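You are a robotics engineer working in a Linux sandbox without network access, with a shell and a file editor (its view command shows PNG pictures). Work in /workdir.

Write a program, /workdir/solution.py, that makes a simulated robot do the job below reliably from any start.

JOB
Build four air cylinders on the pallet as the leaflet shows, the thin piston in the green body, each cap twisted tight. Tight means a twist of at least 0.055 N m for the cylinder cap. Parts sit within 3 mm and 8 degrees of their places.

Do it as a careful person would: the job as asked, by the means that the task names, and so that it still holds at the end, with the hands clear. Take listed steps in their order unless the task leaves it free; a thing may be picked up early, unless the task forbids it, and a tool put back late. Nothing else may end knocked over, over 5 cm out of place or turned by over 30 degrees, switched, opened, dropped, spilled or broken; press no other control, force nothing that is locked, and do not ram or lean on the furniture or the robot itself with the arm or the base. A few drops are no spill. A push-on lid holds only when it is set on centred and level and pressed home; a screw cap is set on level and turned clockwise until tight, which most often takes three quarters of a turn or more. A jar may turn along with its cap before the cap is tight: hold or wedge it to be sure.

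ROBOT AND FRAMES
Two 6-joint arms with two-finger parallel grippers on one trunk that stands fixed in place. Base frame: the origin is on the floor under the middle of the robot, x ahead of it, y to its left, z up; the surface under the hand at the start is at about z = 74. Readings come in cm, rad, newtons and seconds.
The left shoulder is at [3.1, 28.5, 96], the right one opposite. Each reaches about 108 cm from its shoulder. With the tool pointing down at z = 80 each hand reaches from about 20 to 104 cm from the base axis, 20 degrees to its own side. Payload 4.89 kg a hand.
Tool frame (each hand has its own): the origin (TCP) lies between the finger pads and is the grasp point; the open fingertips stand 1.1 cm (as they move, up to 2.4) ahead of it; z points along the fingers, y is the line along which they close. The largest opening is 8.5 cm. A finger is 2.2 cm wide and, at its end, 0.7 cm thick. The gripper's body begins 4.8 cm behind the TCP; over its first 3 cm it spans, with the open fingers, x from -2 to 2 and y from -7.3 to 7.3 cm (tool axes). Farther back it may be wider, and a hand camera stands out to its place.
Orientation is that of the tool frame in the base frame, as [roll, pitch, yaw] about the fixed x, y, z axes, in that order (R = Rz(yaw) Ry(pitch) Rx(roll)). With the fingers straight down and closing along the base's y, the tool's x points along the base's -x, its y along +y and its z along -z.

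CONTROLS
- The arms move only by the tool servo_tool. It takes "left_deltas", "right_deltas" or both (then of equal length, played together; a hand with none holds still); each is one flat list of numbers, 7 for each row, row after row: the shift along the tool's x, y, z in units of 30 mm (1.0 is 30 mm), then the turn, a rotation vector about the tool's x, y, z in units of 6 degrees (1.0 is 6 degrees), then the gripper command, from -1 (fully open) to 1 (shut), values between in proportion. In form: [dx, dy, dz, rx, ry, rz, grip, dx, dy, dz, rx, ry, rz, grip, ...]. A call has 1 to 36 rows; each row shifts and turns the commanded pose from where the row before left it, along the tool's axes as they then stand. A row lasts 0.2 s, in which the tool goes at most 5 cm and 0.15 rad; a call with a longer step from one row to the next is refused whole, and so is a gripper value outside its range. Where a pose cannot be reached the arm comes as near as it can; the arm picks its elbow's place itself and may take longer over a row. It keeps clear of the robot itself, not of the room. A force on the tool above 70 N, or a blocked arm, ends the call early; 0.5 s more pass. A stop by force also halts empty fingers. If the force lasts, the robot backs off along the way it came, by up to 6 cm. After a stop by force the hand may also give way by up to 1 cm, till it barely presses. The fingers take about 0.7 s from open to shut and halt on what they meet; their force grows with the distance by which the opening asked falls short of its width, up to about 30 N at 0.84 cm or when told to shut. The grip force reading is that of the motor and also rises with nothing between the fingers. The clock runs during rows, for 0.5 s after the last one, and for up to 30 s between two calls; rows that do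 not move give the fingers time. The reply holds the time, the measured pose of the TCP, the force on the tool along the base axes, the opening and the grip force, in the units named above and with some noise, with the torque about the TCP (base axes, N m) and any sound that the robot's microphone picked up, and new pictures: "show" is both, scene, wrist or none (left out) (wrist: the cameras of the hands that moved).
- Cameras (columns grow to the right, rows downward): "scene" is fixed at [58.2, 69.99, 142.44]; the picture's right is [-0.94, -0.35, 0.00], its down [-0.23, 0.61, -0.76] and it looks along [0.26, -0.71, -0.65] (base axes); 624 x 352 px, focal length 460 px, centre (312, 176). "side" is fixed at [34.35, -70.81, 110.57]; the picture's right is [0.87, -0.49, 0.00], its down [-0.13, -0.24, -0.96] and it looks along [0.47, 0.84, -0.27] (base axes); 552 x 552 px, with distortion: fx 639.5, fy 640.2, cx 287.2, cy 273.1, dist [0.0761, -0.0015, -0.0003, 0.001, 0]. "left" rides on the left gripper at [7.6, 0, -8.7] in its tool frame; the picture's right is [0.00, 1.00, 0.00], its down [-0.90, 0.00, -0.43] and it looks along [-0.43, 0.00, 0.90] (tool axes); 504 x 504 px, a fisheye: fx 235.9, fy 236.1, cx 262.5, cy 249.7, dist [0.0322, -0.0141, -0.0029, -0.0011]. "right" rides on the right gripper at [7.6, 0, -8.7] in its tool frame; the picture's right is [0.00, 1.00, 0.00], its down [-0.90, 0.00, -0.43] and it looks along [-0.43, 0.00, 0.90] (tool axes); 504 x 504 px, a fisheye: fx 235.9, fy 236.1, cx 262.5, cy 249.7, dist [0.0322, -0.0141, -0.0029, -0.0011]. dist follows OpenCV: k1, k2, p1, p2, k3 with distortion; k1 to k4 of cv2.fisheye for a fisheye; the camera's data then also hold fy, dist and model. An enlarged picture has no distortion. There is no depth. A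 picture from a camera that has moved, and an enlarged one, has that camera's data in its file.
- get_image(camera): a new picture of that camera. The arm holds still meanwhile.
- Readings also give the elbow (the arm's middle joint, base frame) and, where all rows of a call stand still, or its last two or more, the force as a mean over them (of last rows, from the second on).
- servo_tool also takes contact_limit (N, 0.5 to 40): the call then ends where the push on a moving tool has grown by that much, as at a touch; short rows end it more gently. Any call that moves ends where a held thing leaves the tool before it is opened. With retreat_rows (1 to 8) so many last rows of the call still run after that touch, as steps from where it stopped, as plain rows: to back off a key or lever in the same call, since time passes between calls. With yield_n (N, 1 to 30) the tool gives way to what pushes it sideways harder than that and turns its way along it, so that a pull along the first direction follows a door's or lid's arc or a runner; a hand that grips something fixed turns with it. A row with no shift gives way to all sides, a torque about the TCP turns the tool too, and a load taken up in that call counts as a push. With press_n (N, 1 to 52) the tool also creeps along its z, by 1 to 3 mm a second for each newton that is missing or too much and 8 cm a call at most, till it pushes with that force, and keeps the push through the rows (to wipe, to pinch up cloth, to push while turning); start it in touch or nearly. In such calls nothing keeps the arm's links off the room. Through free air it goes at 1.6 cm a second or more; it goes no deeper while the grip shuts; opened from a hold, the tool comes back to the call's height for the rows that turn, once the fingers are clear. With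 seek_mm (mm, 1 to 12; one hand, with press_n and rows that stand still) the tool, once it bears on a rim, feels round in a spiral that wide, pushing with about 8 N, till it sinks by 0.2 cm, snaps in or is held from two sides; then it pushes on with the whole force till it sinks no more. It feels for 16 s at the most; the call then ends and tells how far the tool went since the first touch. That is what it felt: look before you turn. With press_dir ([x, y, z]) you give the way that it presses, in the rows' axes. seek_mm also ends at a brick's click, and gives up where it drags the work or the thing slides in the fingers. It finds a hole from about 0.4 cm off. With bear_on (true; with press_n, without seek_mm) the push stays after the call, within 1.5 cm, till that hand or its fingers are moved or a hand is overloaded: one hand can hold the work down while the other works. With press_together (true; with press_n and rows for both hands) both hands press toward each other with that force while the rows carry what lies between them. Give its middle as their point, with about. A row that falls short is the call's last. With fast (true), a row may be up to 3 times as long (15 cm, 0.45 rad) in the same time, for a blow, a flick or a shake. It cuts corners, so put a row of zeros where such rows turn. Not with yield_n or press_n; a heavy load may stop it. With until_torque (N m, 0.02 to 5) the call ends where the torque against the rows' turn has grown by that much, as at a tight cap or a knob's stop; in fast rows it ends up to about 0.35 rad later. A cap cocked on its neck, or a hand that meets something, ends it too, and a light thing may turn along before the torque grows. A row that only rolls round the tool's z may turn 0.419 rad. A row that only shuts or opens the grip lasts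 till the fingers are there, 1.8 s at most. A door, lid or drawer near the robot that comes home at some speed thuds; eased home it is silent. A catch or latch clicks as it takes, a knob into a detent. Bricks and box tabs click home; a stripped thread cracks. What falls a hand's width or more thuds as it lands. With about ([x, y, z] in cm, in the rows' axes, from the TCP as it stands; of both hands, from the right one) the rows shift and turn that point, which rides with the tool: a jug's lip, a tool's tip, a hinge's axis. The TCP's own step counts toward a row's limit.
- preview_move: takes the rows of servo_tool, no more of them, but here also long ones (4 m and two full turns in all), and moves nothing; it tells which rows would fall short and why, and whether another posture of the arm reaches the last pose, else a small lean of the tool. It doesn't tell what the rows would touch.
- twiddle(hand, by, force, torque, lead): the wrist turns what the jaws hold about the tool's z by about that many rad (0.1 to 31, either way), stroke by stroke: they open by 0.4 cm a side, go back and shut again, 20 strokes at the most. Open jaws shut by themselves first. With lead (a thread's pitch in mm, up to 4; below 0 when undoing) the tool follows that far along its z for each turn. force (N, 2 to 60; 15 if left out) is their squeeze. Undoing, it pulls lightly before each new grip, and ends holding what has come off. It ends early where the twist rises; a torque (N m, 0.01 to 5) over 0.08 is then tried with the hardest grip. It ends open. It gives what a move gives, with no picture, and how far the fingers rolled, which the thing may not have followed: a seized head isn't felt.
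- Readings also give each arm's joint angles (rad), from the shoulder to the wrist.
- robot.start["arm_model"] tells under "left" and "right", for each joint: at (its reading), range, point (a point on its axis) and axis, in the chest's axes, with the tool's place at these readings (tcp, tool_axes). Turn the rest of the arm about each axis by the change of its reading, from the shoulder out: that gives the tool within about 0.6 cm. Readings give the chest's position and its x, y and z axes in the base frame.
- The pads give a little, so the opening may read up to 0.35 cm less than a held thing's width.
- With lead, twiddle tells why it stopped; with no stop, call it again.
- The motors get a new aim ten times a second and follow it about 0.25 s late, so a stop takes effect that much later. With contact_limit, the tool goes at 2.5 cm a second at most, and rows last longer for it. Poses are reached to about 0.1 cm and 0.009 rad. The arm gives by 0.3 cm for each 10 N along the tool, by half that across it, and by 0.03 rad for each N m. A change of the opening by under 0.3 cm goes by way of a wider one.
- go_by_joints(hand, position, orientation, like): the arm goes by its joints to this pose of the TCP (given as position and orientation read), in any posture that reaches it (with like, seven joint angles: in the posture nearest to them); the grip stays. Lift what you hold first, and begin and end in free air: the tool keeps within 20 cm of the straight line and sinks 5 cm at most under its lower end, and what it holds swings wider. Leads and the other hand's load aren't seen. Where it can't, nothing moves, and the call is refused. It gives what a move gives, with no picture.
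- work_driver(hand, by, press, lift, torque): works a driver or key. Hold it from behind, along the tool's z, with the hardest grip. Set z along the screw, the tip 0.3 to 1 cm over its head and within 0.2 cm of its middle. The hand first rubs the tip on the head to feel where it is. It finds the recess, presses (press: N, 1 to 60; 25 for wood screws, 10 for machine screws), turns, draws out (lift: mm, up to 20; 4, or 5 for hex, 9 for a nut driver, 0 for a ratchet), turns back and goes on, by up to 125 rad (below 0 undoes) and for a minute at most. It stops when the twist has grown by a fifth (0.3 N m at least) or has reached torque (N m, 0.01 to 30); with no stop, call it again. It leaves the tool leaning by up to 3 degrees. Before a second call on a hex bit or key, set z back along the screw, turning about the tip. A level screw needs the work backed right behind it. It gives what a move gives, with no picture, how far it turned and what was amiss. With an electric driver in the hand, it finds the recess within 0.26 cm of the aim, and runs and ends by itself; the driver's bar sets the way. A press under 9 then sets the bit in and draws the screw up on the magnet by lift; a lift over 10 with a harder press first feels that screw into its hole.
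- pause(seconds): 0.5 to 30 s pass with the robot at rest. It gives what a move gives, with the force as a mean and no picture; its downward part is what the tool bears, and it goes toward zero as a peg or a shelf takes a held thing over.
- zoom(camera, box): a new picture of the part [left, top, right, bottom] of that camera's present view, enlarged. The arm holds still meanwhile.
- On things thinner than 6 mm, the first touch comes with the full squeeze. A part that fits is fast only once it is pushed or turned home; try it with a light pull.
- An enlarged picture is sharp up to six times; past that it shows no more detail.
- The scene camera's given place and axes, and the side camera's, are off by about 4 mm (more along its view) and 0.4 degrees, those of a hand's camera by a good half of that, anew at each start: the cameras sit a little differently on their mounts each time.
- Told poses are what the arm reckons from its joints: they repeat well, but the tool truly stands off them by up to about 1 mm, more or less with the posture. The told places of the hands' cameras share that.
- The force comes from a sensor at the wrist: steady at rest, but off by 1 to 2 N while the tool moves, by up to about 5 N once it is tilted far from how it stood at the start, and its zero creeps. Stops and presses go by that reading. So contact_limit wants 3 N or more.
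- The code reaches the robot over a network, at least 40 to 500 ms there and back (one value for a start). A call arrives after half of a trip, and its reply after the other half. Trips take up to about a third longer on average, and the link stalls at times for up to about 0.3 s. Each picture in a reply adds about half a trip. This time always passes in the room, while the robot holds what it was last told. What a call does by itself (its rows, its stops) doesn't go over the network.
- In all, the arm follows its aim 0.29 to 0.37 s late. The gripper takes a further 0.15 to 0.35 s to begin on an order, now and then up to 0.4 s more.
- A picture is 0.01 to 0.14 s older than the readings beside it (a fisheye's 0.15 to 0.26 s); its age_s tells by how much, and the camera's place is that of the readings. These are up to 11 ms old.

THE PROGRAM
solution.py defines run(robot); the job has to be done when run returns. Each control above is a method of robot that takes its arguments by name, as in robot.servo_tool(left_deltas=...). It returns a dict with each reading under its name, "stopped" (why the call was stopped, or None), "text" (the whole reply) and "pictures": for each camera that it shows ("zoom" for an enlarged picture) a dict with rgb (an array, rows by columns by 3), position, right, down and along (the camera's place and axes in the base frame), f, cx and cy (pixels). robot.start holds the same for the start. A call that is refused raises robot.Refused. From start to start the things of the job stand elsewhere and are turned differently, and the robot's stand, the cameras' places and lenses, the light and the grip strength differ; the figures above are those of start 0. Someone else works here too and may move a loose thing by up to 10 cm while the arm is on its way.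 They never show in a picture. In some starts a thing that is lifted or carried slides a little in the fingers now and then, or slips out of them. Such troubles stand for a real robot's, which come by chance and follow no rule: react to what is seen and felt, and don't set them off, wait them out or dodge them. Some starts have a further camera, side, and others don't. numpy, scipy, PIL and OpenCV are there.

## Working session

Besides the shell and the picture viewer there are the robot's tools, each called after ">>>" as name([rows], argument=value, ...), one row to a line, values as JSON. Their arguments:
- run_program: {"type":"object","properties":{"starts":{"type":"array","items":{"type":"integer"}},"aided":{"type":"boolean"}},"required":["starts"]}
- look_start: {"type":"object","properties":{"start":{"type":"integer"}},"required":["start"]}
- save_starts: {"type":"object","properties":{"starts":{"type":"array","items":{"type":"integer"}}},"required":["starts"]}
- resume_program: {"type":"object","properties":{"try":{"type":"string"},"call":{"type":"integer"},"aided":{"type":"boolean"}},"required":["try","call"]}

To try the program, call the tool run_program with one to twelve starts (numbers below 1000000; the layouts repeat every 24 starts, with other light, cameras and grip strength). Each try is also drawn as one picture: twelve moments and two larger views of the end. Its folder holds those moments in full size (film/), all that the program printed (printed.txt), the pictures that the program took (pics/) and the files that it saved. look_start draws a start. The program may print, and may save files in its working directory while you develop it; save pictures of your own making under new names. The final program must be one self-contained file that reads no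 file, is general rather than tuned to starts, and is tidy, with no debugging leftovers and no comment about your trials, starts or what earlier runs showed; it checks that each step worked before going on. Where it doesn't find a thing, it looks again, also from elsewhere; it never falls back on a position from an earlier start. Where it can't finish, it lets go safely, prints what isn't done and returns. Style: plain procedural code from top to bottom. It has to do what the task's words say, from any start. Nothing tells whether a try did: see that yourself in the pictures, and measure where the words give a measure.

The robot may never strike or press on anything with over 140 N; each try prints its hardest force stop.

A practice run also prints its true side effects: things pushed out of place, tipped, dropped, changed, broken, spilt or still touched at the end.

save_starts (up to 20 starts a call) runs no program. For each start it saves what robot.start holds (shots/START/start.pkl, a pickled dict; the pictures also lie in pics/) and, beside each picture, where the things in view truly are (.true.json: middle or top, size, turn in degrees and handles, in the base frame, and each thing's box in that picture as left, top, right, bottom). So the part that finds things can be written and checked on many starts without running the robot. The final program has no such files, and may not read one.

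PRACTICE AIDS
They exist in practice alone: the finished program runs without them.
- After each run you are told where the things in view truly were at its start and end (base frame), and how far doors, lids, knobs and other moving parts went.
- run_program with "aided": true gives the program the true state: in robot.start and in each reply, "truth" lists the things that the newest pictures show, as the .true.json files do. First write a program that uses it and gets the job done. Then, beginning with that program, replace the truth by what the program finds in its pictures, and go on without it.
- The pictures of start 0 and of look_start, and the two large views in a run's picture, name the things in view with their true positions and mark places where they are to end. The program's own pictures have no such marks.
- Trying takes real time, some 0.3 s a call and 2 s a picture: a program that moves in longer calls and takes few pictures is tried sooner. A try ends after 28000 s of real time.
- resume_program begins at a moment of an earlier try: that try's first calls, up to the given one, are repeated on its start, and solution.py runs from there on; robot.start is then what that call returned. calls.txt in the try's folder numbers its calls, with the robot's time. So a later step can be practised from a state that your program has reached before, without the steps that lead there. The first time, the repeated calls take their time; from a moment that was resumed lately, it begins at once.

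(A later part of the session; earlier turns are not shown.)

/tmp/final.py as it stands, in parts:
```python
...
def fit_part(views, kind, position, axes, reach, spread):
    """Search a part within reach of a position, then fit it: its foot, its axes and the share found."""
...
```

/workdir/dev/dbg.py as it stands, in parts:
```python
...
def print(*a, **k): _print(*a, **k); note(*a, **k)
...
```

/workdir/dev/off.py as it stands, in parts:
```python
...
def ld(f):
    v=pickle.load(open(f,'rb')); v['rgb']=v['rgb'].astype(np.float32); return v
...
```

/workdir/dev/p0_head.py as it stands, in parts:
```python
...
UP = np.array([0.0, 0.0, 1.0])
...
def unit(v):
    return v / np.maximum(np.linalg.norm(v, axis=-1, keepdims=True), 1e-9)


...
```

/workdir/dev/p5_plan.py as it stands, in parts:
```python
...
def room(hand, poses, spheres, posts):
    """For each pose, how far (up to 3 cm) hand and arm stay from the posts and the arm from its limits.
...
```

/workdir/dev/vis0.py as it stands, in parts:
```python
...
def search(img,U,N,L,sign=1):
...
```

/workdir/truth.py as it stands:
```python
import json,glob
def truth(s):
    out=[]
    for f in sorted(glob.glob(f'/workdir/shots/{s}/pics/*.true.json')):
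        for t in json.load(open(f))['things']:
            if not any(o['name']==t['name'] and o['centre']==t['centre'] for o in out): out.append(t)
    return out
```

View /workdir/m.png

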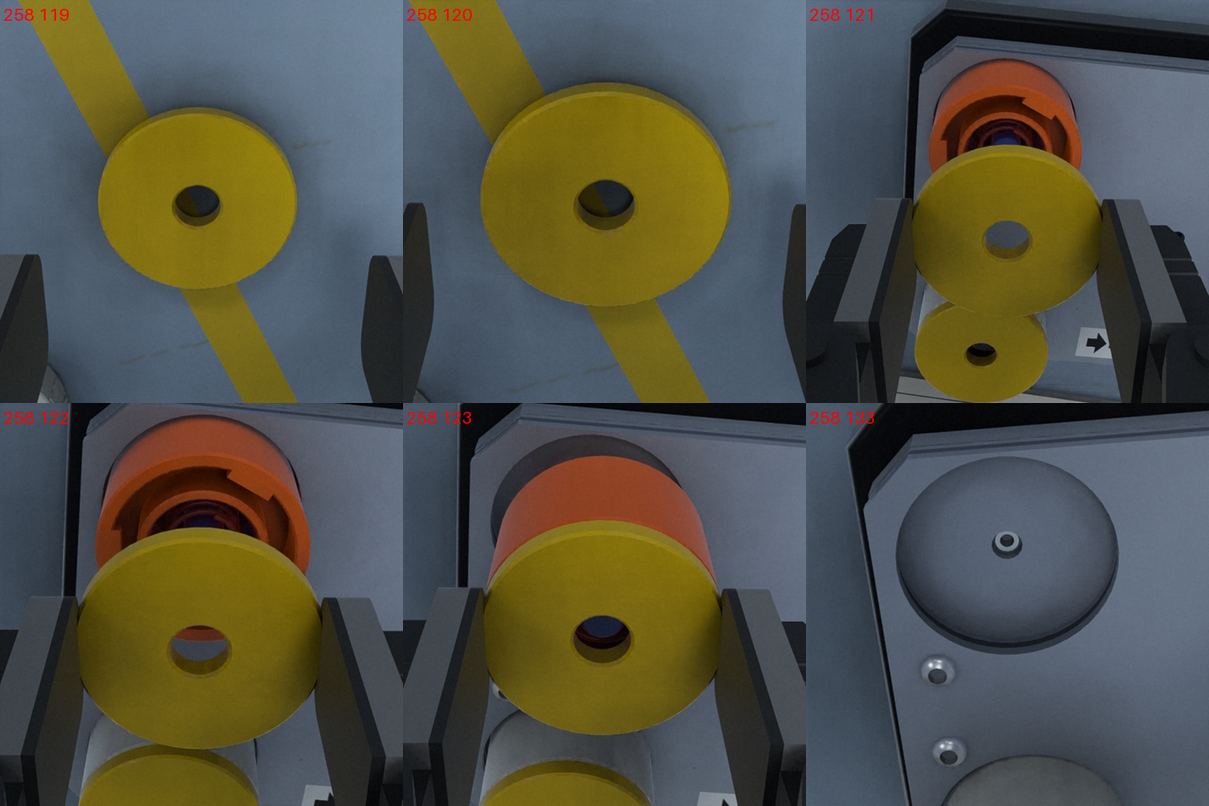

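```bash
cd /workdir && cat dev/p1_vision.py dev/p2_models.py; cat dev/off.py
```

```text
def project(view, points):
    q = (points - view["eye"]) @ view["axes"]
    return q[..., :2] / np.maximum(q[..., 2:], 1e-3) * view["f"] + view["centre"]


def sample(image, pixels):
    """Bilinear values at pixels; those outside the picture repeat its border."""
    return ndimage.map_coordinates(image, [pixels[..., 1], pixels[..., 0]], order=1, mode="nearest")


def channel(view, name):
    """One grey picture in which things of the named colour are bright."""
    if name not in view:
        view[name] = cv2.GaussianBlur(CHANNELS[name](*cv2.split(view["rgb"])), (0, 0), 0.7)
    return view[name]


def image_normals(view, points, along, outward):
    """Pixels of edge points and the unit normals there, pointing to the edge's outer side."""
    pixels = project(view, points)
    t = project(view, points + 0.01 * along) - pixels
    n = unit(t[:, ::-1] * [-1, 1])
    side = np.sum((project(view, points + 0.01 * outward) - pixels) * n, axis=1)
    return pixels, n * np.where(side < 0, -1, 1)[:, None]


def placed(view, model, position, axes):
    """A model's visible edges at a pose: channel, points in its own frame, pixels and normals."""
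    for name, points, along, outward in model(view, axes.T @ (view["eye"] - position)):
        pixels, normals = image_normals(view, position + points @ axes.T, along @ axes.T, outward @ axes.T)
        seen = sample(view["hidden"], pixels) == 0 if "hidden" in view else slice(None)
        yield name, points[seen], pixels[seen], normals[seen]


def edge_scores(view, model, position, axes, shifts, step):
    """For positions shifted on a grid, how well the model's edges lie on the picture's."""
    blur = max(1.0, 0.45 * step * view["f"] / np.linalg.norm(view["eye"] - position))
    blur, total, count = round(blur, 1), np.zeros(len(shifts)), 0
    for name, points, _, normals in placed(view, model, position, axes):
        if (name, blur) not in view:
            smooth = cv2.GaussianBlur(channel(view, name), (0, 0), blur)
            g = np.dstack(np.gradient(smooth)[::-1]) * blur
            view[name, blur] = np.pad(g / (np.linalg.norm(g, axis=2, keepdims=True) + 2.0), ((1, 1), (1, 1), (0, 0)))
        g = view[name, blur]
        pixels = project(view, (position + points[::2] @ axes.T) + shifts[:, None])
        u = np.clip(np.rint(pixels).astype(int) + 1, 0, np.array(g.shape[1::-1]) - 1)
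        total -= np.sum(g[u[..., 1], u[..., 0]] * normals[::2], axis=(1, 2))
        count += len(points[::2])
    return total / max(count, 1)


def best_shift(view, model, position, axes, shifts, step):
    scores = edge_scores(view, model, position, axes, shifts, step)
    return position + shifts[np.argmax(scores)], scores.max()


def find_edges(image, pixels, normals, reach):
    """Along each normal, the steepest fall within reach: its offset in pixels and its strength."""
    t = np.arange(-reach - 3, reach + 3.01, 0.5)
    profiles = sample(image, pixels[:, None] + t[None, :, None] * normals[:, None])
    fall = -2 * ndimage.gaussian_filter1d(profiles, 1.6, axis=1, order=1, mode="nearest")[:, 5:-5]
    t = t[5:-5]
    peak = (fall[:, 1:-1] >= fall[:, :-2]) & (fall[:, 1:-1] > fall[:, 2:])
    k = np.argmax(np.where(peak, fall[:, 1:-1] * (1 - 0.5 * (t[1:-1] / reach) ** 2), -1), axis=1) + 1
    i = np.arange(len(pixels))
    a, b, c = fall[i, k - 1], fall[i, k], fall[i, k + 1]
    offset = t[k] + 0.25 * np.clip((a - c) / np.minimum(a - 2 * b + c, -1e-9), -1, 1)
    inside = np.all((pixels > 2) & (pixels < np.array(image.shape[::-1]) - 3), axis=1)
    return offset, np.where(peak[i, k - 1] & inside, b, 0)


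def fit_model(views, model, position, axes, spread, reaches=(7, 4, 2.5, 2)):
    """Refine a pose until the model's edges lie on the pictures' edges.

    spread: how far the pose may be off, as three shifts (cm) and three turns (rad) in the base axes.
    Returns the pose and the share of the edges that was found.
    """
    spread = np.array(spread, float)
    total = np.zeros(6)
    for reach in reaches:
        rows, offsets, weights = [], [], []
        for view in views:
            for name, points, pixels, normals in placed(view, model, position, axes):
                offset, strength = find_edges(channel(view, name), pixels, normals, reach)
                arms = points @ axes.T
                moves = [e + 0 * arms for e in np.eye(3)] + [np.cross(e, arms) for e in np.eye(3)]
                rows.append(np.column_stack([
                    np.sum((project(view, position + arms + 1e-4 * m) - pixels) * normals, axis=1) / 1e-4
                    for m in moves]))
                offsets.append(offset)
                weights.append(np.clip(strength / 2.5 - 0.2, 0, 1))
        rows, offsets, weights = np.vstack(rows), np.concatenate(offsets), np.concatenate(weights)
        step = np.zeros(6)
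        for scale in np.geomspace(reach, reach / 4, 6):
            w = weights / (1 + ((offsets - rows @ step) / scale) ** 2) ** 2 * EDGE_TRUST
            step = np.linalg.solve(rows.T @ (rows * w[:, None]) + np.diag(spread ** -2.0),
                                   rows.T @ (w * offsets) - total / spread ** 2)
        total += step
        position = position + step[:3]
        axes = Rotation.from_rotvec(step[3:]).as_matrix() @ axes
    tolerance = max(1.3, 0.02 * views[0]["f"] / np.linalg.norm(views[0]["eye"] - position))
    found = (np.abs(offsets - rows @ step) < tolerance) & (weights > 0.15)
    return position, axes, float(np.sum(found) / max(len(found), 20))


def ring(name, radius, height, sign=1, eye=None, side=0, count=72):
    """A level circle, bright inside (sign 1) or outside; side 1 keeps the arc that faces the eye, -1 the rest."""
    a = np.arange(count) * 2 * np.pi / count
    out = np.column_stack([np.cos(a), np.sin(a), 0 * a])
    if side:
        out = out[side * (out @ eye - radius) > 0]
    return name, out * radius + [0, 0, height], np.cross(UP, out), out * sign


def flanks(name, radius, low, high, eye, count=10):
    """The two straight lines of an upright cylinder's outline."""
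    reach = np.hypot(eye[0], eye[1])
    count = count if reach > radius + 2 else 0
    half = np.arccos(min(1.0, radius / reach))
    a = np.arctan2(eye[1], eye[0]) + np.repeat([-half, half], count)
    out = np.column_stack([np.cos(a), np.sin(a), 0 * a])
    return name, out * radius + np.outer(np.tile(np.linspace(low, high, count), 2), UP), UP + 0 * out, out


def tip_depth(gap):
    """How far the fingertips stand ahead of the TCP at an opening."""
    return np.sqrt(5.7 ** 2 - (gap / 2 - 0.58) ** 2) - 3.27


def finger_model(view, eye):
    """The edges of the two finger pads in the tool frame, at the opening of that view."""
    inner, base = view["gap"] / 2 + 0.004, tip_depth(view["gap"]) - 3.70
    edges = []
    for s in (-1, 1):
        for x, y, z, outward in ((1.095, 0.159, np.linspace(0.2, 3.0, 20), (0, -s, 0)),
                                 (1.095, 0.666, np.linspace(0.2, 2.3, 20), (0, s, 0)),
                                 (-1.095, 0.0, np.linspace(0.3, 3.0, 20), (0, s, 0)),
                                 (1.095, np.linspace(0.25, 0.6, 8), 0.0, (0, 0, -1)),
                                 (1.095, np.linspace(0.05, 0.6, 10), 3.381, (0, 0, -1))):
            points = np.column_stack(np.broadcast_arrays(x, s * (inner + y), base + z))
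            outward = outward + 0 * points
            edges.append(("grey", points, np.cross(outward, [1, 0, 0]), outward))
    return edges


def grid(step, *ranges):
    """Shifts on a grid that reaches so far along x, y and z."""
    lines = [np.arange(-np.floor(r / step), np.floor(r / step) + 1) * step for r in ranges]
    return np.stack(np.meshgrid(*lines), axis=-1).reshape(-1, 3)


def mount_from_fingers(views):
    """The camera's true place and axes in the tool frame, from pictures given in that frame."""
    position, axes = np.zeros(3), np.eye(3)
    for step, reach in ((0.12, 0.85), (0.04, 0.2)):
        position, _ = best_shift(views[0], finger_model, position, axes, grid(step, reach, reach, reach), step)
    position, axes, found = fit_model(views, finger_model, position, axes, [0.5] * 3 + [0.005] * 3, (10, 7, 4, 3, 2))
    return axes.T @ (views[0]["eye"] - position), axes.T @ views[0]["axes"], found


def finger_mask(view, position, axes, gap):
    """The part of a hand camera's picture that the fingers cover."""
    mask = np.zeros(view["rgb"].shape[:2], np.uint8)
    tip = tip_depth(gap)
    for s in (-1, 1):
        corners = np.array([[x, s * (gap / 2 + y), tip + z] for x in (-1.15, 1.15)
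                            for y, z in ((-0.03, 0.03), (0.75, 0.03), (-0.03, -3.8), (2.4, -3.8), (1.6, -1.5))])
        pixels = project(view, position + corners @ axes.T)
        cv2.fillConvexPoly(mask, cv2.convexHull(np.rint(pixels).astype(np.int32)), 255)
    return mask


def body_edges(kind, eye):
    top, radius, colour = PARTS[kind]
    bore = 0.885 if kind == "green body" else 1.075
    return [ring("grey", 1.232, top - 0.03), ring("grey", 1.722, top - 0.01, -1), ring("grey", bore, top - 0.02, -1),
            ring(colour, radius, top - 0.02)]


def piston_edges(kind, eye):
    _, radius, colour = PARTS[kind]
    name, points, along, outward = ring(colour, radius, 0.39, 1, eye, -1)
    sight = eye - points
    reach = np.clip(-np.sum(points[:, :2] * sight[:, :2], axis=1) / np.sum(sight[:, :2] ** 2, axis=1), 0,
                    1.7 / sight[:, 2])
    clear = np.linalg.norm((points + reach[:, None] * sight)[:, :2], axis=1) > ROD
    edges = [(name, points[clear], along[clear], outward[clear]), ring(colour, radius, 0.03, 1, eye, 1)]
    if np.hypot(eye[0], eye[1]) > 0.42 * eye[2]:
        edges.append(ring(colour, ROD, 2.03, 1, eye, -1, 36))
    return edges


def spring_edges(kind, eye):
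    """Both sides of the coiled wire."""
    turns = np.linspace(0, 4.5, 130)
    a = 2 * np.pi * turns
    wire = np.column_stack([0.685 * np.cos(a), 0.685 * np.sin(a), np.interp(turns, [0.55, 3.95], [0.07, 1.4])])
    along = unit(np.gradient(wire, axis=0))
    across = unit(np.cross(along, eye - wire))
    return [("red", wire + 0.05 * s * across, along, s * across) for s in (-1, 1)]


def cap_edges(kind, eye):
    return [ring("yellow", 2.0, 0.76, 1, count=108), ring("yellow", 0.5, 0.78, -1, count=36)]


def part_model(kind):
    """The edges of a part that stands upright with the middle of its foot at the origin."""
    edges = {"body": body_edges, "piston": piston_edges, "spring": spring_edges, "cap": cap_edges}[family(kind)]
    return lambda view, eye: edges(kind, eye)


def top_model(kind):
    """What shows of a piston or a spring that stands in a body."""
    if kind == "spring":
        return lambda view, eye: [(name, *(a[arrays[0][:, 2] > 1.05] for a in arrays))
                                  for name, *arrays in spring_edges(kind, eye)]
    return lambda view, eye: [ring(PARTS[kind][2], ROD - 0.02, 2.07, count=36)]


def cylinders(kind):
    """A part's outer shape as a stack of cylinders: the radius, the lower and the upper end of each."""
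    height, radius, _ = PARTS[kind]
    if "piston" in kind:
        return [(radius, 0, PISTON_HEAD), (ROD, PISTON_HEAD, height)]
    return [(radius, CAP_SKIRT * (kind == "cap"), height)]


def extent(kind, direction):
    """How far a part reaches from its middle in a direction, which is given in the part's own axes."""
    across, middle = np.hypot(direction[0], direction[1]), PARTS[kind][0] / 2
    return max(radius * across + (end - middle) * direction[2] for radius, *ends in cylinders(kind) for end in ends)


def outline_model(kind):
    """The outline of a part as it is seen from any side."""
    def model(view, eye):
        edges, colour = [], PARTS[kind][2]
        for radius, low, high in cylinders(kind):
            arcs = [ring(colour, radius - 0.01, z - 0.03 * s, 1, eye, np.sign(s * (z - eye[2])), int(45 * radius))
                    for z, s in ((low, -1), (high, 1))]
            sides = flanks(colour, radius, low + 0.05, high - 0.05, eye, int(7 * (high - low)))
            for (_, points, along, outward), end in zip((*arcs, sides), (-UP, UP, 0)):
                clear = np.ones(len(points), bool)
                for r, a, b in set(cylinders(kind)) - {(radius, low, high)}:
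                    x, y, z = (points + np.arange(-2.5, 2.5, 0.07)[:, None, None] * unit(eye - points)).T
                    clear = ~np.any((np.hypot(x, y) < r) & (a < z) & (z < b), axis=1)
                edges.append((colour, points[clear], along[clear], (outward + end)[clear]))
        return edges
    return model


def attitudes(kind):
    """The axes of a part that stands, leans or lies, as far as its outline tells these apart."""
    piston = "piston" in kind
    lying = [(106 if piston else 90, heading) for heading in range(0, 360 if piston else 180, 10)]
    leaning = product((22, 45, 68) + (87, 130, 155) * piston, range(0, 360, 30))
    return Rotation.from_euler("yz", [(0, 0), *lying, *leaning] + [(180, 0)] * piston, degrees=True).as_matrix()


def match_part(views, kind, model, axes, middles, step):
    """The best of many places for the middle of a part with these axes: its score in all views, its foot and axes."""
    feet = middles - PARTS[kind][0] / 2 * axes[:, 2]
    centre = feet.mean(axis=0)
    scores = sum(edge_scores(view, model, centre, axes, feet - centre, step) for view in views)
    return scores.max(), feet[np.argmax(scores)], axes


def contrast_at(view, points):
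    grey = sample(channel(view, "grey"), project(view, points))
    return grey.std() / grey.mean()


def end_for_end(kind, foot, axes):
    """The other pose that gives a body, a spring or a cap the same outline."""
    _, low, high = cylinders(kind)[0]
    return foot + (low + high) * axes[:, 2], axes * [1, -1, -1]


def right_way_round(views, kind, foot, axes):
    """Turn a pose end for end where need be: a body's closed end and a cap's top look plain, their other ends don't."""
    _, low, high = cylinders(kind)[0]
    poses = [(foot, axes), end_for_end(kind, foot, axes)]
    level, outward = (high, 1) if kind == "cap" else (low, -1)
    view, end = max(product(views, (0, 1)), key=lambda c: outward * unit(c[0]["eye"] - foot) @ poses[c[1]][1][:, 2])
    rings = np.array([ring("", radius, level)[1] for radius in np.arange(0.75, 1.8, 0.1)])
    pixels = project(view, poses[end][0] + rings @ poses[end][1].T)
    grey = sample(channel(view, "grey"), pixels)[:, ~sample(view["hidden"], pixels).any(axis=0)]
    ribs = np.median(np.abs(np.diff(np.log(grey + 5), axis=0)).max(axis=0)) if grey.size else 0
    note("  ribs %.3f" % ribs, end="")
    return poses[end if ribs < 0.15 else 1 - end]


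def fit_fallen(views, kind, rests):
    """Find how a part lies that rests on one of many points: its foot, its axes and the share of its edges found."""
    model, reaches = outline_model(kind), (9, 6, 4, 2.5, 2)
    tries = [match_part(views, kind, model, axes, rests + extent(kind, -axes[2]) * UP, 0.25)
             for axes in attitudes(kind)]
    if kind == "spring":
        _, foot, axes = max(tries, key=lambda t: t[0])
        middles = foot + PARTS[kind][0] / 2 * axes[:, 2] + grid(0.07, 0.28, 0.28, 0.21)
        model, reaches = part_model(kind), (5, 3, 2)
        tries = [match_part(views, kind, model, axes @ turned(spin), middles, 0.07)
                 for axes in attitudes(kind) for spin in np.arange(12) * np.pi / 6]
    fits = [fit_model(views, model, foot, axes, [0.3] * 3 + [0.2] * 3, reaches)
            for _, foot, axes in sorted(tries, key=lambda t: -t[0])[:8]]
    foot, axes, share = max(fits, key=lambda fit: fit[2])
    return *(right_way_round(views, kind, foot, axes) if family(kind) in ("body", "cap") else (foot, axes)), share


def pocket_model(view, eye):
    return [ring("grey", POCKET_RADIUS, 0, -1)]


def turned(angle):
    return Rotation.from_rotvec(angle * UP).as_matrix()


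def fit_part(views, kind, position, axes, reach, spread):
    """Search a part within reach of a position, then fit it: its foot, its axes and the share found."""
    model = part_model(kind)
    spins = np.arange(16) * np.pi / 8 if kind == "spring" else [0.0]
    step = max(0.04, reach / 12)
    shifts = grid(step, reach, reach, 0)
    tries = [(*best_shift(views[0], model, position, axes @ turned(a), shifts, step), a) for a in spins]
    if step > 0.04:
        position = max(tries, key=lambda t: t[1])[0]
        return fit_part(views, kind, position, axes, min(0.4, 2.5 * step), spread)
    position, _, spin = max(tries, key=lambda t: t[1])
    return fit_model(views, model, position, axes @ turned(spin), [*spread, 0.5 if kind == "spring" else 1e-4])


def rectangle(x, y, half_x, half_y, corner):
    """The sides of a level rectangle that is bright inside, up to so far from its corners."""
    edges = []
    for outward, half, length in (([1, 0, 0], half_x, half_y - corner), ([0, 1, 0], half_y, half_x - corner)):
        for s in (-1, 1):
            out = s * np.tile(outward, (int(6 * length) + 2, 1))
            along = np.cross(UP, out)
            points = [x, y, 0] + half * out + np.linspace(-length, length, len(out))[:, None] * along
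            edges.append(("grey", points, along, out))
    return edges


def pallet_model(view, eye):
    """The pallet's top plate with its label, its middle hole and its empty pockets, from the middle of that plate."""
    name, points, along, outward = ring("grey", POCKET_RADIUS, 0, -1, count=40)
    rims = [(name, points + [*p["seat"], 0], along, outward) for p in state["pockets"] if not p["contents"]]
    return rectangle(0, 0, 5.5, 8.3, 1.3) + rectangle(*LABEL, 0.1) + [ring("grey", 0.3, 0, -1, count=16)] + rims


import pickle,sys,os,glob
_d=os.path.dirname(os.path.abspath(__file__))
for _f in sorted(glob.glob(_d+'/p[0-9]_*.py')): exec(compile(open(_f).read(),_f,'exec'))
def note(*a,**k): print(*a,**k)
np.set_printoptions(precision=3, suppress=True, linewidth=200)
from PIL import Image
sys.path.insert(0,_d+'/..')
from mont import mont
def lv(f,h,mount=None,toolframe=False):
    pic,last=pickle.load(open(f,'rb')); mp,ma=mount or (CAMERA_PLACE,CAMERA_AXES)
    p,R=np.array(last[h+'_position']),Rotation.from_euler('xyz',last[h+'_orientation']).as_matrix()
    if toolframe: p,R=np.zeros(3),np.eye(3)
    return dict(rgb=pic['rgb'].astype(np.float32),eye=p+R@mp,axes=R@ma,f=pic['f'],centre=np.array([pic['cx'],pic['cy']]),gap=last[h+'_finger_gap'],last=last,p=p,R=R)
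def mountof(D,h,gs=(5,2)):
    r=mount_from_fingers([lv(f'{D}/fing_{h}_{g}.pkl',h,toolframe=True) for g in gs]); return r[:2],r[2]
def draw(v,model,p,R,scale=1):
    im=cv2.resize(v['rgb'].astype(np.uint8),None,fx=scale,fy=scale)
    for name,pts,U,N in placed(v,model,p,R):
        if not len(U): continue
        o,s=find_edges(channel(v,name),U,N,2)
        for u,a,b in zip(U,o,s): cv2.circle(im,tuple(int(round(c)) for c in (u+.5)*scale-.5),1,(0,255,0) if abs(a)<1.3 and b>.9 else (255,0,255),-1)
    return Image.fromarray(im)
def ld(f):
    v=pickle.load(open(f,'rb')); v['rgb']=v['rgb'].astype(np.float32); return v
def pil(v): return Image.fromarray(v['rgb'].astype(np.uint8))
from truth import truth
def oldtiles(s):
    D=f'/workdir/runs/008_start{s}'; M={h:mountof(D,h)[0] for h in ('left','right')}; V=[]
    for f in sorted(glob.glob(D+'/tile*.pkl')):
        h='right' if '_-19' in f else 'left'; v=lv(f,h,M[h]); v['hidden']=finger_mask(v,v['p'],v['R'],v['gap']); V.append(v)
    return V

def tiles(s):
    if s<24: return oldtiles(s)
    return [ld(f) for f in sorted(glob.glob(f'/workdir/runs/018_start{s}/tile*.pkl'))]
SS=(24,25,2,27,28,29,6,31,32,33,10,11)
```

```bash
cd /workdir && grep -h -B3 -A1 "off its aim" runs/048_start254/log.txt | cut -c1-330; echo; python3 - <<'E'
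import glob,re
for f in sorted(glob.glob('runs/0[2-4][0-9]_*/log.txt')):
    run=f.split('/')[1]
    L=open(f).read().split('\n'); kind=None
    for i,l in enumerate(L):
        m=re.match(r'\s*ADD (.*?) \[',l)
        if m: kind=m.group(1)
        if l.startswith('  sunk') and L[i+1].startswith('  sought') and run[:3] not in('024',):
            out=[re.sub(r'\] \[.*',']',l.strip())]
            k=i+1
            while L[k].startswith('  sought'):
                out.append(re.search(r'\} (\[.*?\])',L[k]).group(1)); k+=1
            print(run,kind,' '.join(out),'=>', 'AGAIN' if 'held' in L[k] else 'ok')
E
```

```text
  top 0.62
ADD cap [71.8  8.6] -> [88.   8.6] room 1.5 left tilt 0.0 yaws 0 10 via None t 742.5
glide failed right None [ 52. -36. 104.] [ 52.6  -36.55 104.34] [ 0.012  0.004 -0.016] right joints allow a turn about the tool's z of: [3.142, -2.793]
Trouble: the right hand did not arrive (off its aim).
#82 t 749.2 [ 52.6  -36.55 104.34]
Traceback (most recent call last):
  File "<stdin>", line 12, in <module>
AttributeError: 'NoneType' object has no attribute 'group'
```

```bash
cd /workdir && python3 - <<'E'
import glob,re,collections
n=collections.Counter()
for f in sorted(glob.glob('runs/0[2-4][0-9]_*/log.txt')):
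    run=f.split('/')[1]
    if run[:3] in ('024','025'): continue
    L=open(f).read().split('\n'); kind=None
    for i,l in enumerate(L):
        m=re.match(r'\s*ADD (.*?) \[',l)
        if m: kind=m.group(1)
        if l.startswith('  sunk'): n[kind.split()[-1]]+=1
        if l.startswith('  sunk') and L[i+1].startswith('  sought'):
            out=[re.sub(r'\] \[.*',']',l.strip())]
            k=i+1
            while L[k].startswith('  sought'):
                out.append(re.search(r'(\[.*?\])',L[k]).group(1)); k+=1
            if len(out)>2 or kind=='cap': print(run,kind,' '.join(out),'=>', 'AGAIN' if 'held' in L[k] else 'ok')
            n[kind.split()[-1],'sought']+=1
print(n)
E
```

```text
030_start79 cap sunk [ 0.014  0.025 -0.01 ] [ 0.098 -0.01  -0.388] => ok
030_start80 cap sunk [-0.021  0.036 -0.03 ] [ 0.146  0.169 -0.38 ] => ok
030_start80 cap sunk [ 0.021  0.013 -0.076] [ 0.236 -0.148 -0.364] => ok
030_start80 cap sunk [-0.007 -0.015 -0.061] [ 0.116  0.144 -0.341] => ok
031_start101 silver body sunk [ 0.064 -0.037 -0.007] [ 0.091 -0.054 -0.016] [-0.124  0.055 -0.647] => ok
031_start103 silver body sunk [0.008 0.029 0.045] [0.012 0.022 0.035] [-0.068 -0.029 -0.706] => ok
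031_start106 green body sunk [0.02  0.01  0.014] [ 0.026 -0.001  0.005] [-0.131 -0.324 -0.716] => ok
031_start107 cap sunk [-0.03   0.019 -0.129] [-0.001  0.034 -0.34 ] => ok
032_start120 cap sunk [-0.044 -0.001 -0.164] [-0.029  0.01  -0.184] => ok
032_start122 thin piston sunk [ 0.048 -0.015  0.317] [0.002 0.055 0.306] [-0.229 -0.043 -1.491] => ok
032_start123 orange body sunk [-0.026  0.004  0.096] [-0.026  0.004  0.096] [-0.16   0.074 -0.704] => ok
033_start144 orange body sunk [ 0.027 -0.029 -0.035] [ 0.03  -0.037 -0.045] [ 0.031 -0.116 -0.675] => ok
033_start144 spring sunk [0.048 0.002 0.008] [ 0.081  0.012 -0.042] [ 0.054  0.122 -0.712] => ok
033_start145 cap sunk [ 0.006  0.023 -0.046] [ 0.032  0.03  -0.066] [ 0.131  0.042 -0.527] => ok
033_start148 green body sunk [0.05  0.011 0.015] [0.044 0.006 0.006] [-0.088 -0.192 -0.658] => ok
033_start152 orange body sunk [ 0.009 -0.006  0.174] [ 0.026 -0.016  0.164] [-0.143 -0.053 -0.654] => ok
033_start152 silver body sunk [-0.01   0.002  0.124] [0.008 0.019 0.124] [ 0.155 -0.145 -0.675] => ok
033_start155 silver body sunk [-0.002 -0.039  0.054] [ 0.013 -0.048  0.035] [ 0.022 -0.061 -0.631] => ok
037_start12 silver body sunk [ 0.038  0.033 -0.035] [ 0.042  0.039 -0.045] [ 0.104 -0.018 -0.786] => ok
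038_start18 silver body sunk [ 0.037 -0.004  0.117] [0.03  0.002 0.107] [-0.311 -0.473 -0.575] => ok
039_start228 spring sunk [ 0.007  0.042 -0.112] [ 0.014  0.051 -0.161] [ 0.194 -0.112 -0.764] => ok
039_start230 silver body sunk [0.029 0.008 0.029] [0.036 0.015 0.02 ] [ 0.026  0.021 -0.605] => ok
039_start230 cap sunk [-0.032  0.013 -0.041] [ 0.011  0.023 -0.3  ] => ok
039_start232 spring sunk [ 0.038 -0.018 -0.078] [ 0.028 -0.008 -0.118] [ 0.032  0.019 -0.769] => ok
039_start232 cap sunk [-0.027  0.023 -0.032] [ 0.04   0.03  -0.322] => ok
039_start236 cap sunk [-0.001 -0.029 -0.102] [-0.008 -0.039 -0.412] => ok
041_start234 orange body sunk [0.042 0.028 0.045] [0.035 0.025 0.035] [-0.028 -0.001 -0.595] => ok
048_start106 green body sunk [ 0.006 -0.021 -0.036] [ 0.013 -0.021 -0.045] [ 0.317  0.159 -0.609] => ok
048_start106 cap sunk [-0.031 -0.021 -0.008] [ 0.059 -0.051 -0.178] => ok
048_start252 cap sunk [-0.022  0.02  -0.074] [-0.01  -0.    -0.304] => ok
048_start254 spring sunk [ 0.052  0.021 -0.039] [ 0.028  0.041 -0.089] [ 0.078 -0.126 -0.557] => ok
048_start255 spring sunk [ 0.028 -0.013 -0.052] [ 0.028  0.001 -0.072] [ 0.041 -0.023 -0.972] => ok
048_start256 silver body sunk [ 0.012 -0.002  0.023] [0.097 0.026 0.014] [ 0.066  0.035 -0.578] => ok
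048_start256 spring sunk [-0.003  0.014 -0.077] [ 0.014  0.004 -0.116] [ 0.114  0.001 -0.796] => ok
048_start256 cap sunk [ 0.009 -0.02   0.019] [ 0.031 -0.007 -0.011] [-0.103 -0.067 -0.351] => ok
048_start256 cap sunk [-0.004  0.055  0.013] [ 0.017  0.052 -0.015] [ 0.108  0.011 -0.273] => ok
048_start258 green body sunk [ 0.027 -0.012  0.015] [ 0.041 -0.03   0.005] [-0.129 -0.145 -0.625] => ok
048_start258 silver body sunk [ 0.059 -0.026  0.028] [ 0.073 -0.036  0.019] [ 0.051 -0.438 -0.534] => ok
048_start258 spring sunk [ 0.078 -0.02  -0.085] [ 0.101 -0.011 -0.125] [ 0.101 -0.011 -0.865] => ok
048_start258 spring sunk [ 0.008  0.025 -0.023] [ 0.008  0.025 -0.063] [ 0.001  0.005 -0.733] => ok
048_start258 cap sunk [-0.06   0.009  0.302] [-0.06   0.029  0.282] [ 0.167 -0.405 -0.002] => AGAIN
048_start260 orange body sunk [ 0.026 -0.001 -0.239] [ 0.037 -0.001 -0.239] [-0.036  0.071 -0.6  ] => ok
048_start260 cap sunk [ 0.008 -0.014 -0.152] [ 0.015 -0.002 -0.171] => ok
048_start260 cap sunk [ 0.028 -0.005 -0.111] [ 0.022 -0.013 -0.16 ] [ 0.067  0.282 -0.211] => ok
Counter({'body': 249, 'piston': 236, 'spring': 232, 'cap': 227, ('body', 'sought'): 18, ('cap', 'sought'): 17, ('spring', 'sought'): 9, ('piston', 'sought'): 2})
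```

```bash
cd /workdir/dev && cat > t40.py <<'E'
from off import *
for n in (108,115,121,122,123):
    v=ld(glob.glob(f'/workdir/runs/048_start258/{n:03d}_*')[0]); m=v['meta']; p,R=m['pose']; held=m['held']
    f0=p+R@held['foot']; sight=unit(f0+0.78*UP-v['eye'])
    print(n, 'held',held['foot'])
    for d in (-0.4,-0.2,0,0.2,0.4,0.6):
        foot,ax,share=fit_part([v],'cap',f0+d*sight,R@held['axes'],0.3,(0.15,0.1,0.15,0.03,0.03))
        print('  ',d,R.T@(foot-p),np.degrees(ax[:2,2]).round(1),'%.2f'%share)
E
python3 t40.py
```

```text
108 held [0.22  0.002 2.512]
   -0.4 [0.585 0.    2.142] [-1.6 -1. ] 0.58
   -0.2 [ 0.308 -0.004  2.389] [0.  0.1] 0.68
   0 [0.224 0.009 2.509] [-0.6 -0.5] 0.72
   0.2 [0.159 0.015 2.595] [-1.2 -0.8] 0.70
   0.4 [0.062 0.036 2.721] [-1.8 -0.9] 0.60
   0.6 [0.225 0.004 2.999] [0.2 0.1] 0.42
115 held [0.168 0.015 2.456]
   -0.4 [0.534 0.001 2.09 ] [-1.7 -0.9] 0.58
   -0.2 [0.243 0.012 2.353] [-0.1  0.4] 0.72
   0 [0.169 0.015 2.453] [-0.6 -0.1] 0.74
   0.2 [0.083 0.011 2.56 ] [-1.  -0.6] 0.70
   0.4 [-0.007 -0.005  2.676] [-1.4 -1. ] 0.61
   0.6 [0.192 0.006 2.932] [0.3 0.8] 0.44
121 held [0.045 0.    2.6  ]
   -0.4 [0.496 0.034 2.332] [0.9 0.2] 0.41
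   -0.2 [0.405 0.015 2.458] [0.1 0. ] 0.46
   0 [0.314 0.012 2.573] [-0.7 -0.2] 0.55
   0.2 [0.069 0.017 2.804] [ 0.3 -0. ] 0.64
   0.4 [0.015 0.016 2.871] [-0.3 -0.1] 0.63
   0.6 [-0.064  0.017  2.973] [-1.2 -0.4] 0.61
122 held [0.303 0.012 2.586]
   -0.4 [0.484 0.07  2.323] [ 0.1 -0.4] 0.39
   -0.2 [0.396 0.007 2.461] [-0.2 -0.1] 0.53
   0 [0.299 0.009 2.587] [-1.2 -0.2] 0.63
   0.2 [0.211 0.008 2.699] [-2.2 -0.4] 0.73
   0.4 [0.003 0.012 2.895] [-0.5 -0. ] 0.75
   0.6 [-0.071  0.013  2.988] [-1.4 -0.3] 0.71
123 held [0.299 0.009 2.587]
   -0.4 [0.463 0.058 2.28 ] [-2.1 -0.3] 0.30
   -0.2 [0.382 0.008 2.505] [-0.7 -0. ] 0.57
   0 [0.279 0.011 2.64 ] [-1.7 -0.4] 0.64
   0.2 [0.197 0.013 2.746] [-2.6 -0.7] 0.73
   0.4 [-0.     0.015  2.927] [-0.8 -0.3] 0.70
   0.6 [-0.103  0.028  3.057] [-1.9 -0.2] 0.68
```

```bash
cd /workdir; python3 - <<'E'
import glob,re,collections,numpy as np
D=collections.defaultdict(list)
for f in sorted(glob.glob('runs/0[2-4][0-9]_*/log.txt')):
    run=f.split('/')[1]
    if run[:3] in ('024','025'): continue
    kind=None;k=0
    for l in open(f):
        m=re.match(r'\s*ADD (.*?) \[',l)
        if m: kind=m.group(1);k=0;add=re.sub(r'.*(room.*) via.*',r'\1',l.strip())
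        m=re.search(r'#(\d+)\s+held \[(.*?)\] \[(.*?)\] ([\d.]+) gap ([\d.]+)',l)
        if m:
            v=np.array(m.group(2).split(),float);k+=1
            D[kind.split()[-1],min(k,2)].append([*v,float(m.group(4))])
            if np.linalg.norm(v)>0.14 or (kind=='cap' and float(m.group(4))<0.58): print(run,'#'+m.group(1),kind,k,v,m.group(3),m.group(4),m.group(5),add)
for k,v in sorted(D.items()):
    v=np.array(v);print(k,len(v),np.median(v,0).round(3),(1.48*np.median(abs(v-np.median(v,0)),0)).round(3))
E
```

```text
030_start74 #71 cap 1 [-0.155 -0.025  0.   ] -0.1 -0.4 0.71 4.0 room 1.5 left tilt 0.0 yaws 0 10
030_start76 #121 cap 2 [ 0.004 -0.009 -0.004] -0.   1.2 0.57 3.95 room 1.5 right tilt 7.5 yaws -75 25
031_start100 #90 cap 1 [0.033 0.003 0.034] -0.1 -0.1 0.55 3.96 room 1.5 left tilt 2.5 yaws 0 10
031_start105 #151 cap 1 [ 0.012 -0.002  0.012] 0.1 0.1 0.55 3.96 room 1.5 left tilt 0.0 yaws 5 10
031_start106 #159 cap 1 [ 0.058 -0.008  0.026] -0.3  0.1 0.52 4.0 room 1.5 left tilt 17.5 yaws -15 -5
031_start107 #91 cap 1 [-0.143 -0.024  0.004]  0.4 -0.2 0.57 4.0 room 0.8 left tilt 15.0 yaws -70 10
031_start107 #92 cap 2 [-0.013 -0.006  0.011]  0.5 -0.2 0.54 4.0 room 0.8 left tilt 15.0 yaws -70 10
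032_start122 #74 thin piston 1 [-0.215 -0.057 -0.021] -0.1 -0.2 0.80 0.72 room 1.5 left tilt 0.0 yaws 0 0
032_start123 #21 orange body 1 [-0.183  0.003 -0.146] 2.1 0.1 0.68 3.95 room 1.5 left tilt 0.0 yaws -5 0
032_start124 #144 cap 1 [-0.024  0.003  0.027]  0.1 -0.5 0.52 3.95 room 1.5 left tilt 2.5 yaws 0 10
032_start128 #214 spring 2 [-0.112  0.154  0.028]  0.1 -0.5 0.26 1.47 room 0.6 left tilt 0.0 yaws 0 -25
033_start148 #323 cap 1 [0.024 0.004 0.007] 0.3 0.  0.56 3.96 room 1.5 right tilt 7.5 yaws -70 15
033_start152 #31 orange body 1 [-0.169  0.003 -0.084] 1.  0.1 0.71 3.97 room 1.5 left tilt 0.0 yaws 15 0
033_start152 #95 silver body 1 [-0.21  0.01 -0.15]  1.2 -0.2 0.57 3.97 room 1.5 right tilt 0.0 yaws 0 0
039_start228 #65 spring 1 [ 0.193  0.032 -0.007] -0.5 -0.6 0.53 1.48 room 1.5 right tilt 12.5 yaws 0 0
039_start228 #82 cap 1 [0.035 0.015 0.04 ] -0.3 -0.2 0.53 3.96 room 1.5 right tilt 7.5 yaws 15 15
039_start229 #31 thin piston 1 [-0.165  0.006  0.017] 0.1 0.  0.74 0.72 room 1.5 right tilt 0.0 yaws 0 0
039_start229 #78 cap 1 [0.15  0.025 0.038] -0.5 -0.  0.77 4.0 room 1.5 right tilt 0.0 yaws 65 10
039_start229 #93 cap 2 [-0.007 -0.002  0.006] -0.4 -0.  0.56 3.96 room 1.5 right tilt 7.5 yaws -105 10
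039_start237 #87 cap 1 [ 0.022 -0.004  0.027] 0.2 0.  0.56 3.93 room 1.5 left tilt 12.5 yaws 0 5
039_start237 #88 cap 2 [-0.014 -0.007  0.022] 0.2 0.2 0.53 3.93 room 1.5 left tilt 12.5 yaws 0 5
041_start234 #15 orange body 1 [-0.166 -0.004 -0.037] 0.5 0.4 0.53 3.96 room 0.9 left tilt 17.5 yaws -30 0
048_start106 #115 cap 1 [-0.083 -0.023  0.   ] 0.5 0.3 0.56 4.0 room 1.5 left tilt 17.5 yaws -15 10
048_start106 #116 cap 2 [-0.006  0.008  0.01 ] 0.5 0.2 0.54 4.0 room 1.5 left tilt 17.5 yaws -15 10
048_start106 #131 cap 1 [ 0.043 -0.01   0.042] -0.6 -0.  0.55 3.96 room 1.5 left tilt 17.5 yaws 0 -10
048_start252 #109 cap 1 [0.022 0.002 0.02 ] -0.2  0.1 0.56 3.9 room 1.5 right tilt 0.0 yaws 0 10
048_start256 #102 cap 1 [0.127 0.012 0.046] -1.   0.1 0.56 3.96 room 1.3 right tilt 22.5 yaws 0 10
048_start257 #16 green body 1 [ 0.214 -0.189  0.016]  0.1 -0.3 0.19 3.96 room 0.6 left tilt 17.5 yaws 30 0
048_start257 #113 cap 1 [0.03  0.011 0.05 ] -0.5 -0.3 0.47 3.92 room 1.5 left tilt 5.0 yaws 0 10
048_start257 #127 cap 1 [0.057 0.03  0.035] -0.3 -0.7 0.53 3.96 room 1.5 left tilt 5.0 yaws -35 10
048_start257 #128 cap 2 [ 0.007 -0.013  0.018] -0.4 -0.7 0.56 3.96 room 1.5 left tilt 5.0 yaws -35 10
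048_start258 #121 cap 1 [-0.257 -0.032  0.014] -0.8 -0.2 0.56 3.92 room 1.5 right tilt 0.0 yaws -25 10
048_start260 #56 spring 1 [-0.164 -0.028 -0.025] 0.6 0.8 0.69 1.48 room 1.5 left tilt 22.5 yaws -25 0
048_start261 #78 cap 1 [0.009 0.004 0.048] -0.3 -0.2 0.57 3.96 room 1.5 left tilt 0.0 yaws 0 10
048_start261 #87 cap 1 [0.034 0.004 0.04 ] 0.  0.4 0.57 3.93 room 1.5 left tilt 12.5 yaws 0 10
048_start261 #88 cap 2 [-0.018 -0.006  0.025] 0.1 0.6 0.56 3.93 room 1.5 left tilt 12.5 yaws 0 10
048_start261 #94 cap 1 [0.009 0.005 0.033] -0.3 -0.1 0.51 3.99 room 1.5 left tilt 0.0 yaws 0 10
('body', 1) 250 [ 0.002  0.    -0.038  0.68 ] [0.033 0.007 0.021 0.044]
('body', 2) 249 [ 0.025  0.    -0.019  0.64 ] [0.012 0.004 0.012 0.03 ]
('cap', 1) 234 [0.014 0.003 0.018 0.725] [0.029 0.009 0.021 0.067]
('cap', 2) 228 [-0.001  0.002  0.002  0.71 ] [0.007 0.004 0.01  0.059]
('piston', 1) 236 [-0.002  0.    -0.005  0.97 ] [0.025 0.013 0.01  0.044]
('piston', 2) 236 [ 0.004  0.001 -0.003  0.95 ] [0.007 0.003 0.007 0.044]
('spring', 1) 235 [-0.018 -0.001  0.018  0.74 ] [0.022 0.009 0.018 0.044]
('spring', 2) 234 [-0.012  0.001  0.018  0.73 ] [0.015 0.003 0.016 0.059]
```

```bash
cd /workdir && python3 - <<'E'
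import glob,re,collections,numpy as np
np.set_printoptions(precision=2,suppress=True,linewidth=220)
for R in ('031','039','048'):
    S=[];T=[];Z=[]
    for f in sorted(glob.glob(f'runs/{R}_*/log.txt')):
        kind=None;hov=None
        for l in open(f):
            m=re.match(r'\s*ADD (.*?) \[',l)
            if m: kind=m.group(1);first=True;tilt=re.search(r'tilt (\S+)',l).group(1)
            if l.startswith('hover'): hov=l.split(']')[1].strip()
            if kind=='cap' and l.startswith('  sunk'): S.append(float(re.search(r'\[(.*?)\]',l).group(1).split()[2]))
            if l.startswith('  twists'):
                t=np.array(re.search(r'\[(.*?)\]',l).group(1).split(),float); T.append((f.split('/')[1][4:],hov,t))
    print(R,'sunk',np.sort(S))
    if R=='048':
        for s,h,t in T: print(s,h,t,'' if sum(t[3:]-t[2]>0.075)>1 else 'NOT')
    else:
        print(collections.Counter(int(np.argmax(t[3:]-t[2]>0.075)) for s,h,t in T))
E
```

```text
031 sunk [-0.4  -0.38 -0.38 -0.38 -0.38 -0.35 -0.34 -0.34 -0.34 -0.34 -0.34 -0.33 -0.33 -0.33 -0.33 -0.33 -0.33 -0.32 -0.32 -0.32 -0.32 -0.32 -0.31 -0.31 -0.3  -0.3  -0.3  -0.3  -0.29 -0.29 -0.29 -0.29 -0.28 -0.28 -0.28 -0.28
 -0.28 -0.27 -0.27 -0.27 -0.27 -0.24 -0.21 -0.13]
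Counter({0: 40, 1: 4, 2: 1})
039 sunk [-0.39 -0.38 -0.37 -0.37 -0.35 -0.35 -0.35 -0.34 -0.33 -0.32 -0.32 -0.32 -0.32 -0.32 -0.32 -0.32 -0.32 -0.32 -0.31 -0.31 -0.31 -0.31 -0.31 -0.31 -0.31 -0.3  -0.3  -0.29 -0.29 -0.29 -0.29 -0.29 -0.29 -0.28 -0.28 -0.28
 -0.28 -0.28 -0.27 -0.26 -0.26 -0.25 -0.23 -0.22 -0.1  -0.04 -0.03]Traceback (most recent call last):
  File "<stdin>", line 18, in <module>
    self.update(iterable, **kwds)
    ~~~~~~~~~~~^^^^^^^^^^^^^^^^^^
    _count_elements(self, iterable)
    ~~~~~~~~~~~~~~~^^^^^^^^^^^^^^^^
  File "<stdin>", line 18, in <genexpr>
    return _wrapfunc(a, 'argmax', axis=axis, out=out, **kwds)
    return bound(*args, **kwds)
ValueError: attempt to get argmax of an empty sequence
```

```bash
cd /workdir && cat > dev/capstat.py <<'E'
import glob,re,collections,sys,numpy as np
np.set_printoptions(precision=2,suppress=True,linewidth=220)
for R in sys.argv[1:]:
    S=[];T=[]
    for f in sorted(glob.glob(f'/workdir/runs/{R.rstrip("v")}_*/log.txt')):
        kind=None;hov=None
        for l in open(f):
            m=re.match(r'\s*ADD (.*?) \[',l)
            if m: kind=m.group(1)
            if l.startswith('hover'): hov=l.split(']')[1].strip()
            if kind=='cap' and l.startswith('  sunk'): S.append(float(re.search(r'\[(.*?)\]',l).group(1).split()[2]))
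            if l.startswith('  twists'):
                t=np.array(re.search(r'\[(.*?)\]',l).group(1).split(),float); T.append((f.split('/')[3][9:],hov,t))
    print(R,'sunk pct',np.percentile(S,[5,25,50,75,95]))
    if R[-1]=='v':
        for s,h,t in T: print(s,h,t,'' if sum(t[3:]-t[2]>0.075)>1 else 'NOT')
    print(collections.Counter(int(np.argmax(t[3:]-np.median(t[:3])>0.075)) for s,h,t in T if len(t)>3))
E
python3 dev/capstat.py 039 048v
```

```text
039 sunk pct [-0.37 -0.32 -0.31 -0.28 -0.14]
Counter({0: 43, 1: 2, 2: 1, 4: 1})
048v sunk pct [-0.34 -0.31 -0.29 -0.23  0.01]
106 1.5 30 left 0 [-0.01 -0.01  0.01  0.11  0.11  0.1 ] 
106 1.5 15 left 10 [-0.01  0.01 -0.01  0.04  0.07  0.1   0.1 ] 
106 1.5 20 left 5 [-0.    0.   -0.    0.09  0.16  0.13] 
106 1.5 5 left 20 [ 0.01 -0.   -0.    0.12  0.12  0.09] 
252 1.5 20 left 15 [ 0.01  0.02  0.   -0.01  0.17  0.08  0.12] 
252 1.5 30 left 0 [-0.01 -0.02 -0.01  0.14  0.09  0.02  0.05  0.1 ] 
252 1.5 45 right 15 [-0.01 -0.01 -0.02  0.11  0.13  0.12] 
252 1.5 30 right 0 [-0.02 -0.01 -0.03  0.12  0.1   0.09] 
253 1.5 30 right 0 [ 0.   -0.01 -0.01  0.17  0.09  0.1 ] 
253 1.5 30 right 0 [0.01 0.02 0.01 0.11 0.11 0.1 ] 
253 1.5 30 right 0 [-0.02  0.   -0.01  0.03  0.1   0.11  0.1 ] 
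253 1.5 30 right 0 [-0.01 -0.01  0.01  0.05  0.    0.13  0.1   0.1 ] 
254 1.5 30 left 0 [-0.    0.02  0.02  0.1   0.11  0.08  0.12] 
254 1.5 10 left 15 [ 0.01 -0.   -0.01  0.13  0.09  0.14] 
254 1.5 30 right 5 [-0.01  0.01 -0.    0.01  0.02  0.09  0.03  0.09] 
254 1.5 50 right 20 [-0.03  0.01  0.03 -0.01 -0.    0.06  0.04  0.02] NOT
254 1.5 50 right 20 [ 0.02  0.01 -0.02  0.13  0.09  0.06] 
255 1.5 30 left 0 [0.   0.03 0.03 0.05 0.07 0.08 0.09 0.11] NOT
255 1.5 30 left 0 [-0.01 -0.02 -0.01  0.17  0.04  0.12  0.13] 
255 1.5 30 left 0 [-0.   -0.01 -0.01  0.18  0.1   0.08] 
255 1.5 30 right 0 [-0.01 -0.02 -0.01  0.01  0.06  0.06  0.05  0.09] NOT
255 1.5 30 right 0 [0.02 0.   0.01 0.13 0.11 0.17] 
255 1.5 60 right 10 [0.01 0.02 0.01 0.03 0.06 0.11 0.1  0.1 ] 
256 1.5 30 left 0 [-0.02 -0.03 -0.03  0.12  0.12  0.07] 
256 1.5 10 left 10 [-0.01 -0.02 -0.03  0.08  0.07  0.14] 
256 1.5 30 right 0 [-0.01 -0.    0.02  0.07  0.03  0.17  0.07  0.06] NOT
256 1.5 30 right 0 [-0.01  0.    0.01  0.11  0.11  0.1 ] 
256 1.5 45 right 15 [0.01 0.03 0.03 0.05 0.08 0.15 0.17 0.21] 
257 1.5 30 left 0 [ 0.01 -0.    0.01  0.06  0.18  0.1   0.12] 
257 1.5 30 left 0 [-0.   -0.   -0.01  0.14  0.13  0.17] 
257 1.5 20 left 10 [-0.01 -0.01 -0.02  0.01  0.14  0.12  0.1 ] 
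257 1.5 30 left 0 [-0.   -0.   -0.    0.15  0.1   0.11] 
258 1.5 30 left 10 [-0.01 -0.01  0.05  0.08  0.11  0.1   0.15  0.11] NOT
258 1.5 30 left 10 [-0.   -0.    0.01  0.14  0.12  0.11] 
258 1.5 30 left 0 [-0.01 -0.01 -0.01  0.02  0.12  0.21  0.1 ] 
258 1.5 40 right 15 [-0.03 -0.05 -0.02 -0.    0.01  0.09  0.1   0.06] 
259 1.5 30 left 0 [ 0.01  0.   -0.01  0.12  0.1   0.11] 
259 1.5 30 left 10 [-0.   -0.01 -0.    0.04  0.1   0.16  0.07] 
259 1.5 30 left 0 [ 0.02 -0.01 -0.01  0.04  0.03  0.08  0.08  0.08] 
259 1.5 20 left 15 [-0.03 -0.   -0.03  0.    0.02  0.17  0.1   0.08] 
260 1.5 30 left 0 [-0.01  0.01 -0.    0.11  0.09  0.15] 
260 1.5 15 left 15 [-0.01 -0.01 -0.    0.06  0.14  0.12  0.12] 
260 1.5 30 right 5 [ 0.    0.01 -0.01  0.04  0.03  0.05  0.11  0.09] 
260 1.5 45 right 20 [-0.02 -0.02  0.03  0.07  0.05  0.11  0.09  0.12] 
261 1.5 30 left 5 [-0.01 -0.02 -0.02  0.1   0.09  0.07] 
261 1.5 30 left 0 [ 0.02  0.01 -0.    0.1   0.11  0.01  0.12] 
261 1.5 20 left 15 [-0.01 -0.03 -0.    0.17  0.07  0.13  0.14] 
261 1.5 30 left 0 [0.04 0.01 0.01 0.13 0.11 0.08 0.08 0.11] 
262 1.5 30 left 0 [0.02 0.02 0.01 0.16 0.12 0.1 ] 
262 1.5 30 left 5 [ 0.    0.01 -0.    0.02  0.01  0.08  0.09  0.11] 
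262 1.5 30 right 0 [ 0.01 -0.01 -0.01  0.13  0.11  0.1 ] 
262 1.4 55 right 5 [0.01 0.01 0.01 0.03 0.15 0.09 0.07 0.12] 
Counter({0: 31, 1: 9, 2: 8, 4: 2, 3: 2})
```

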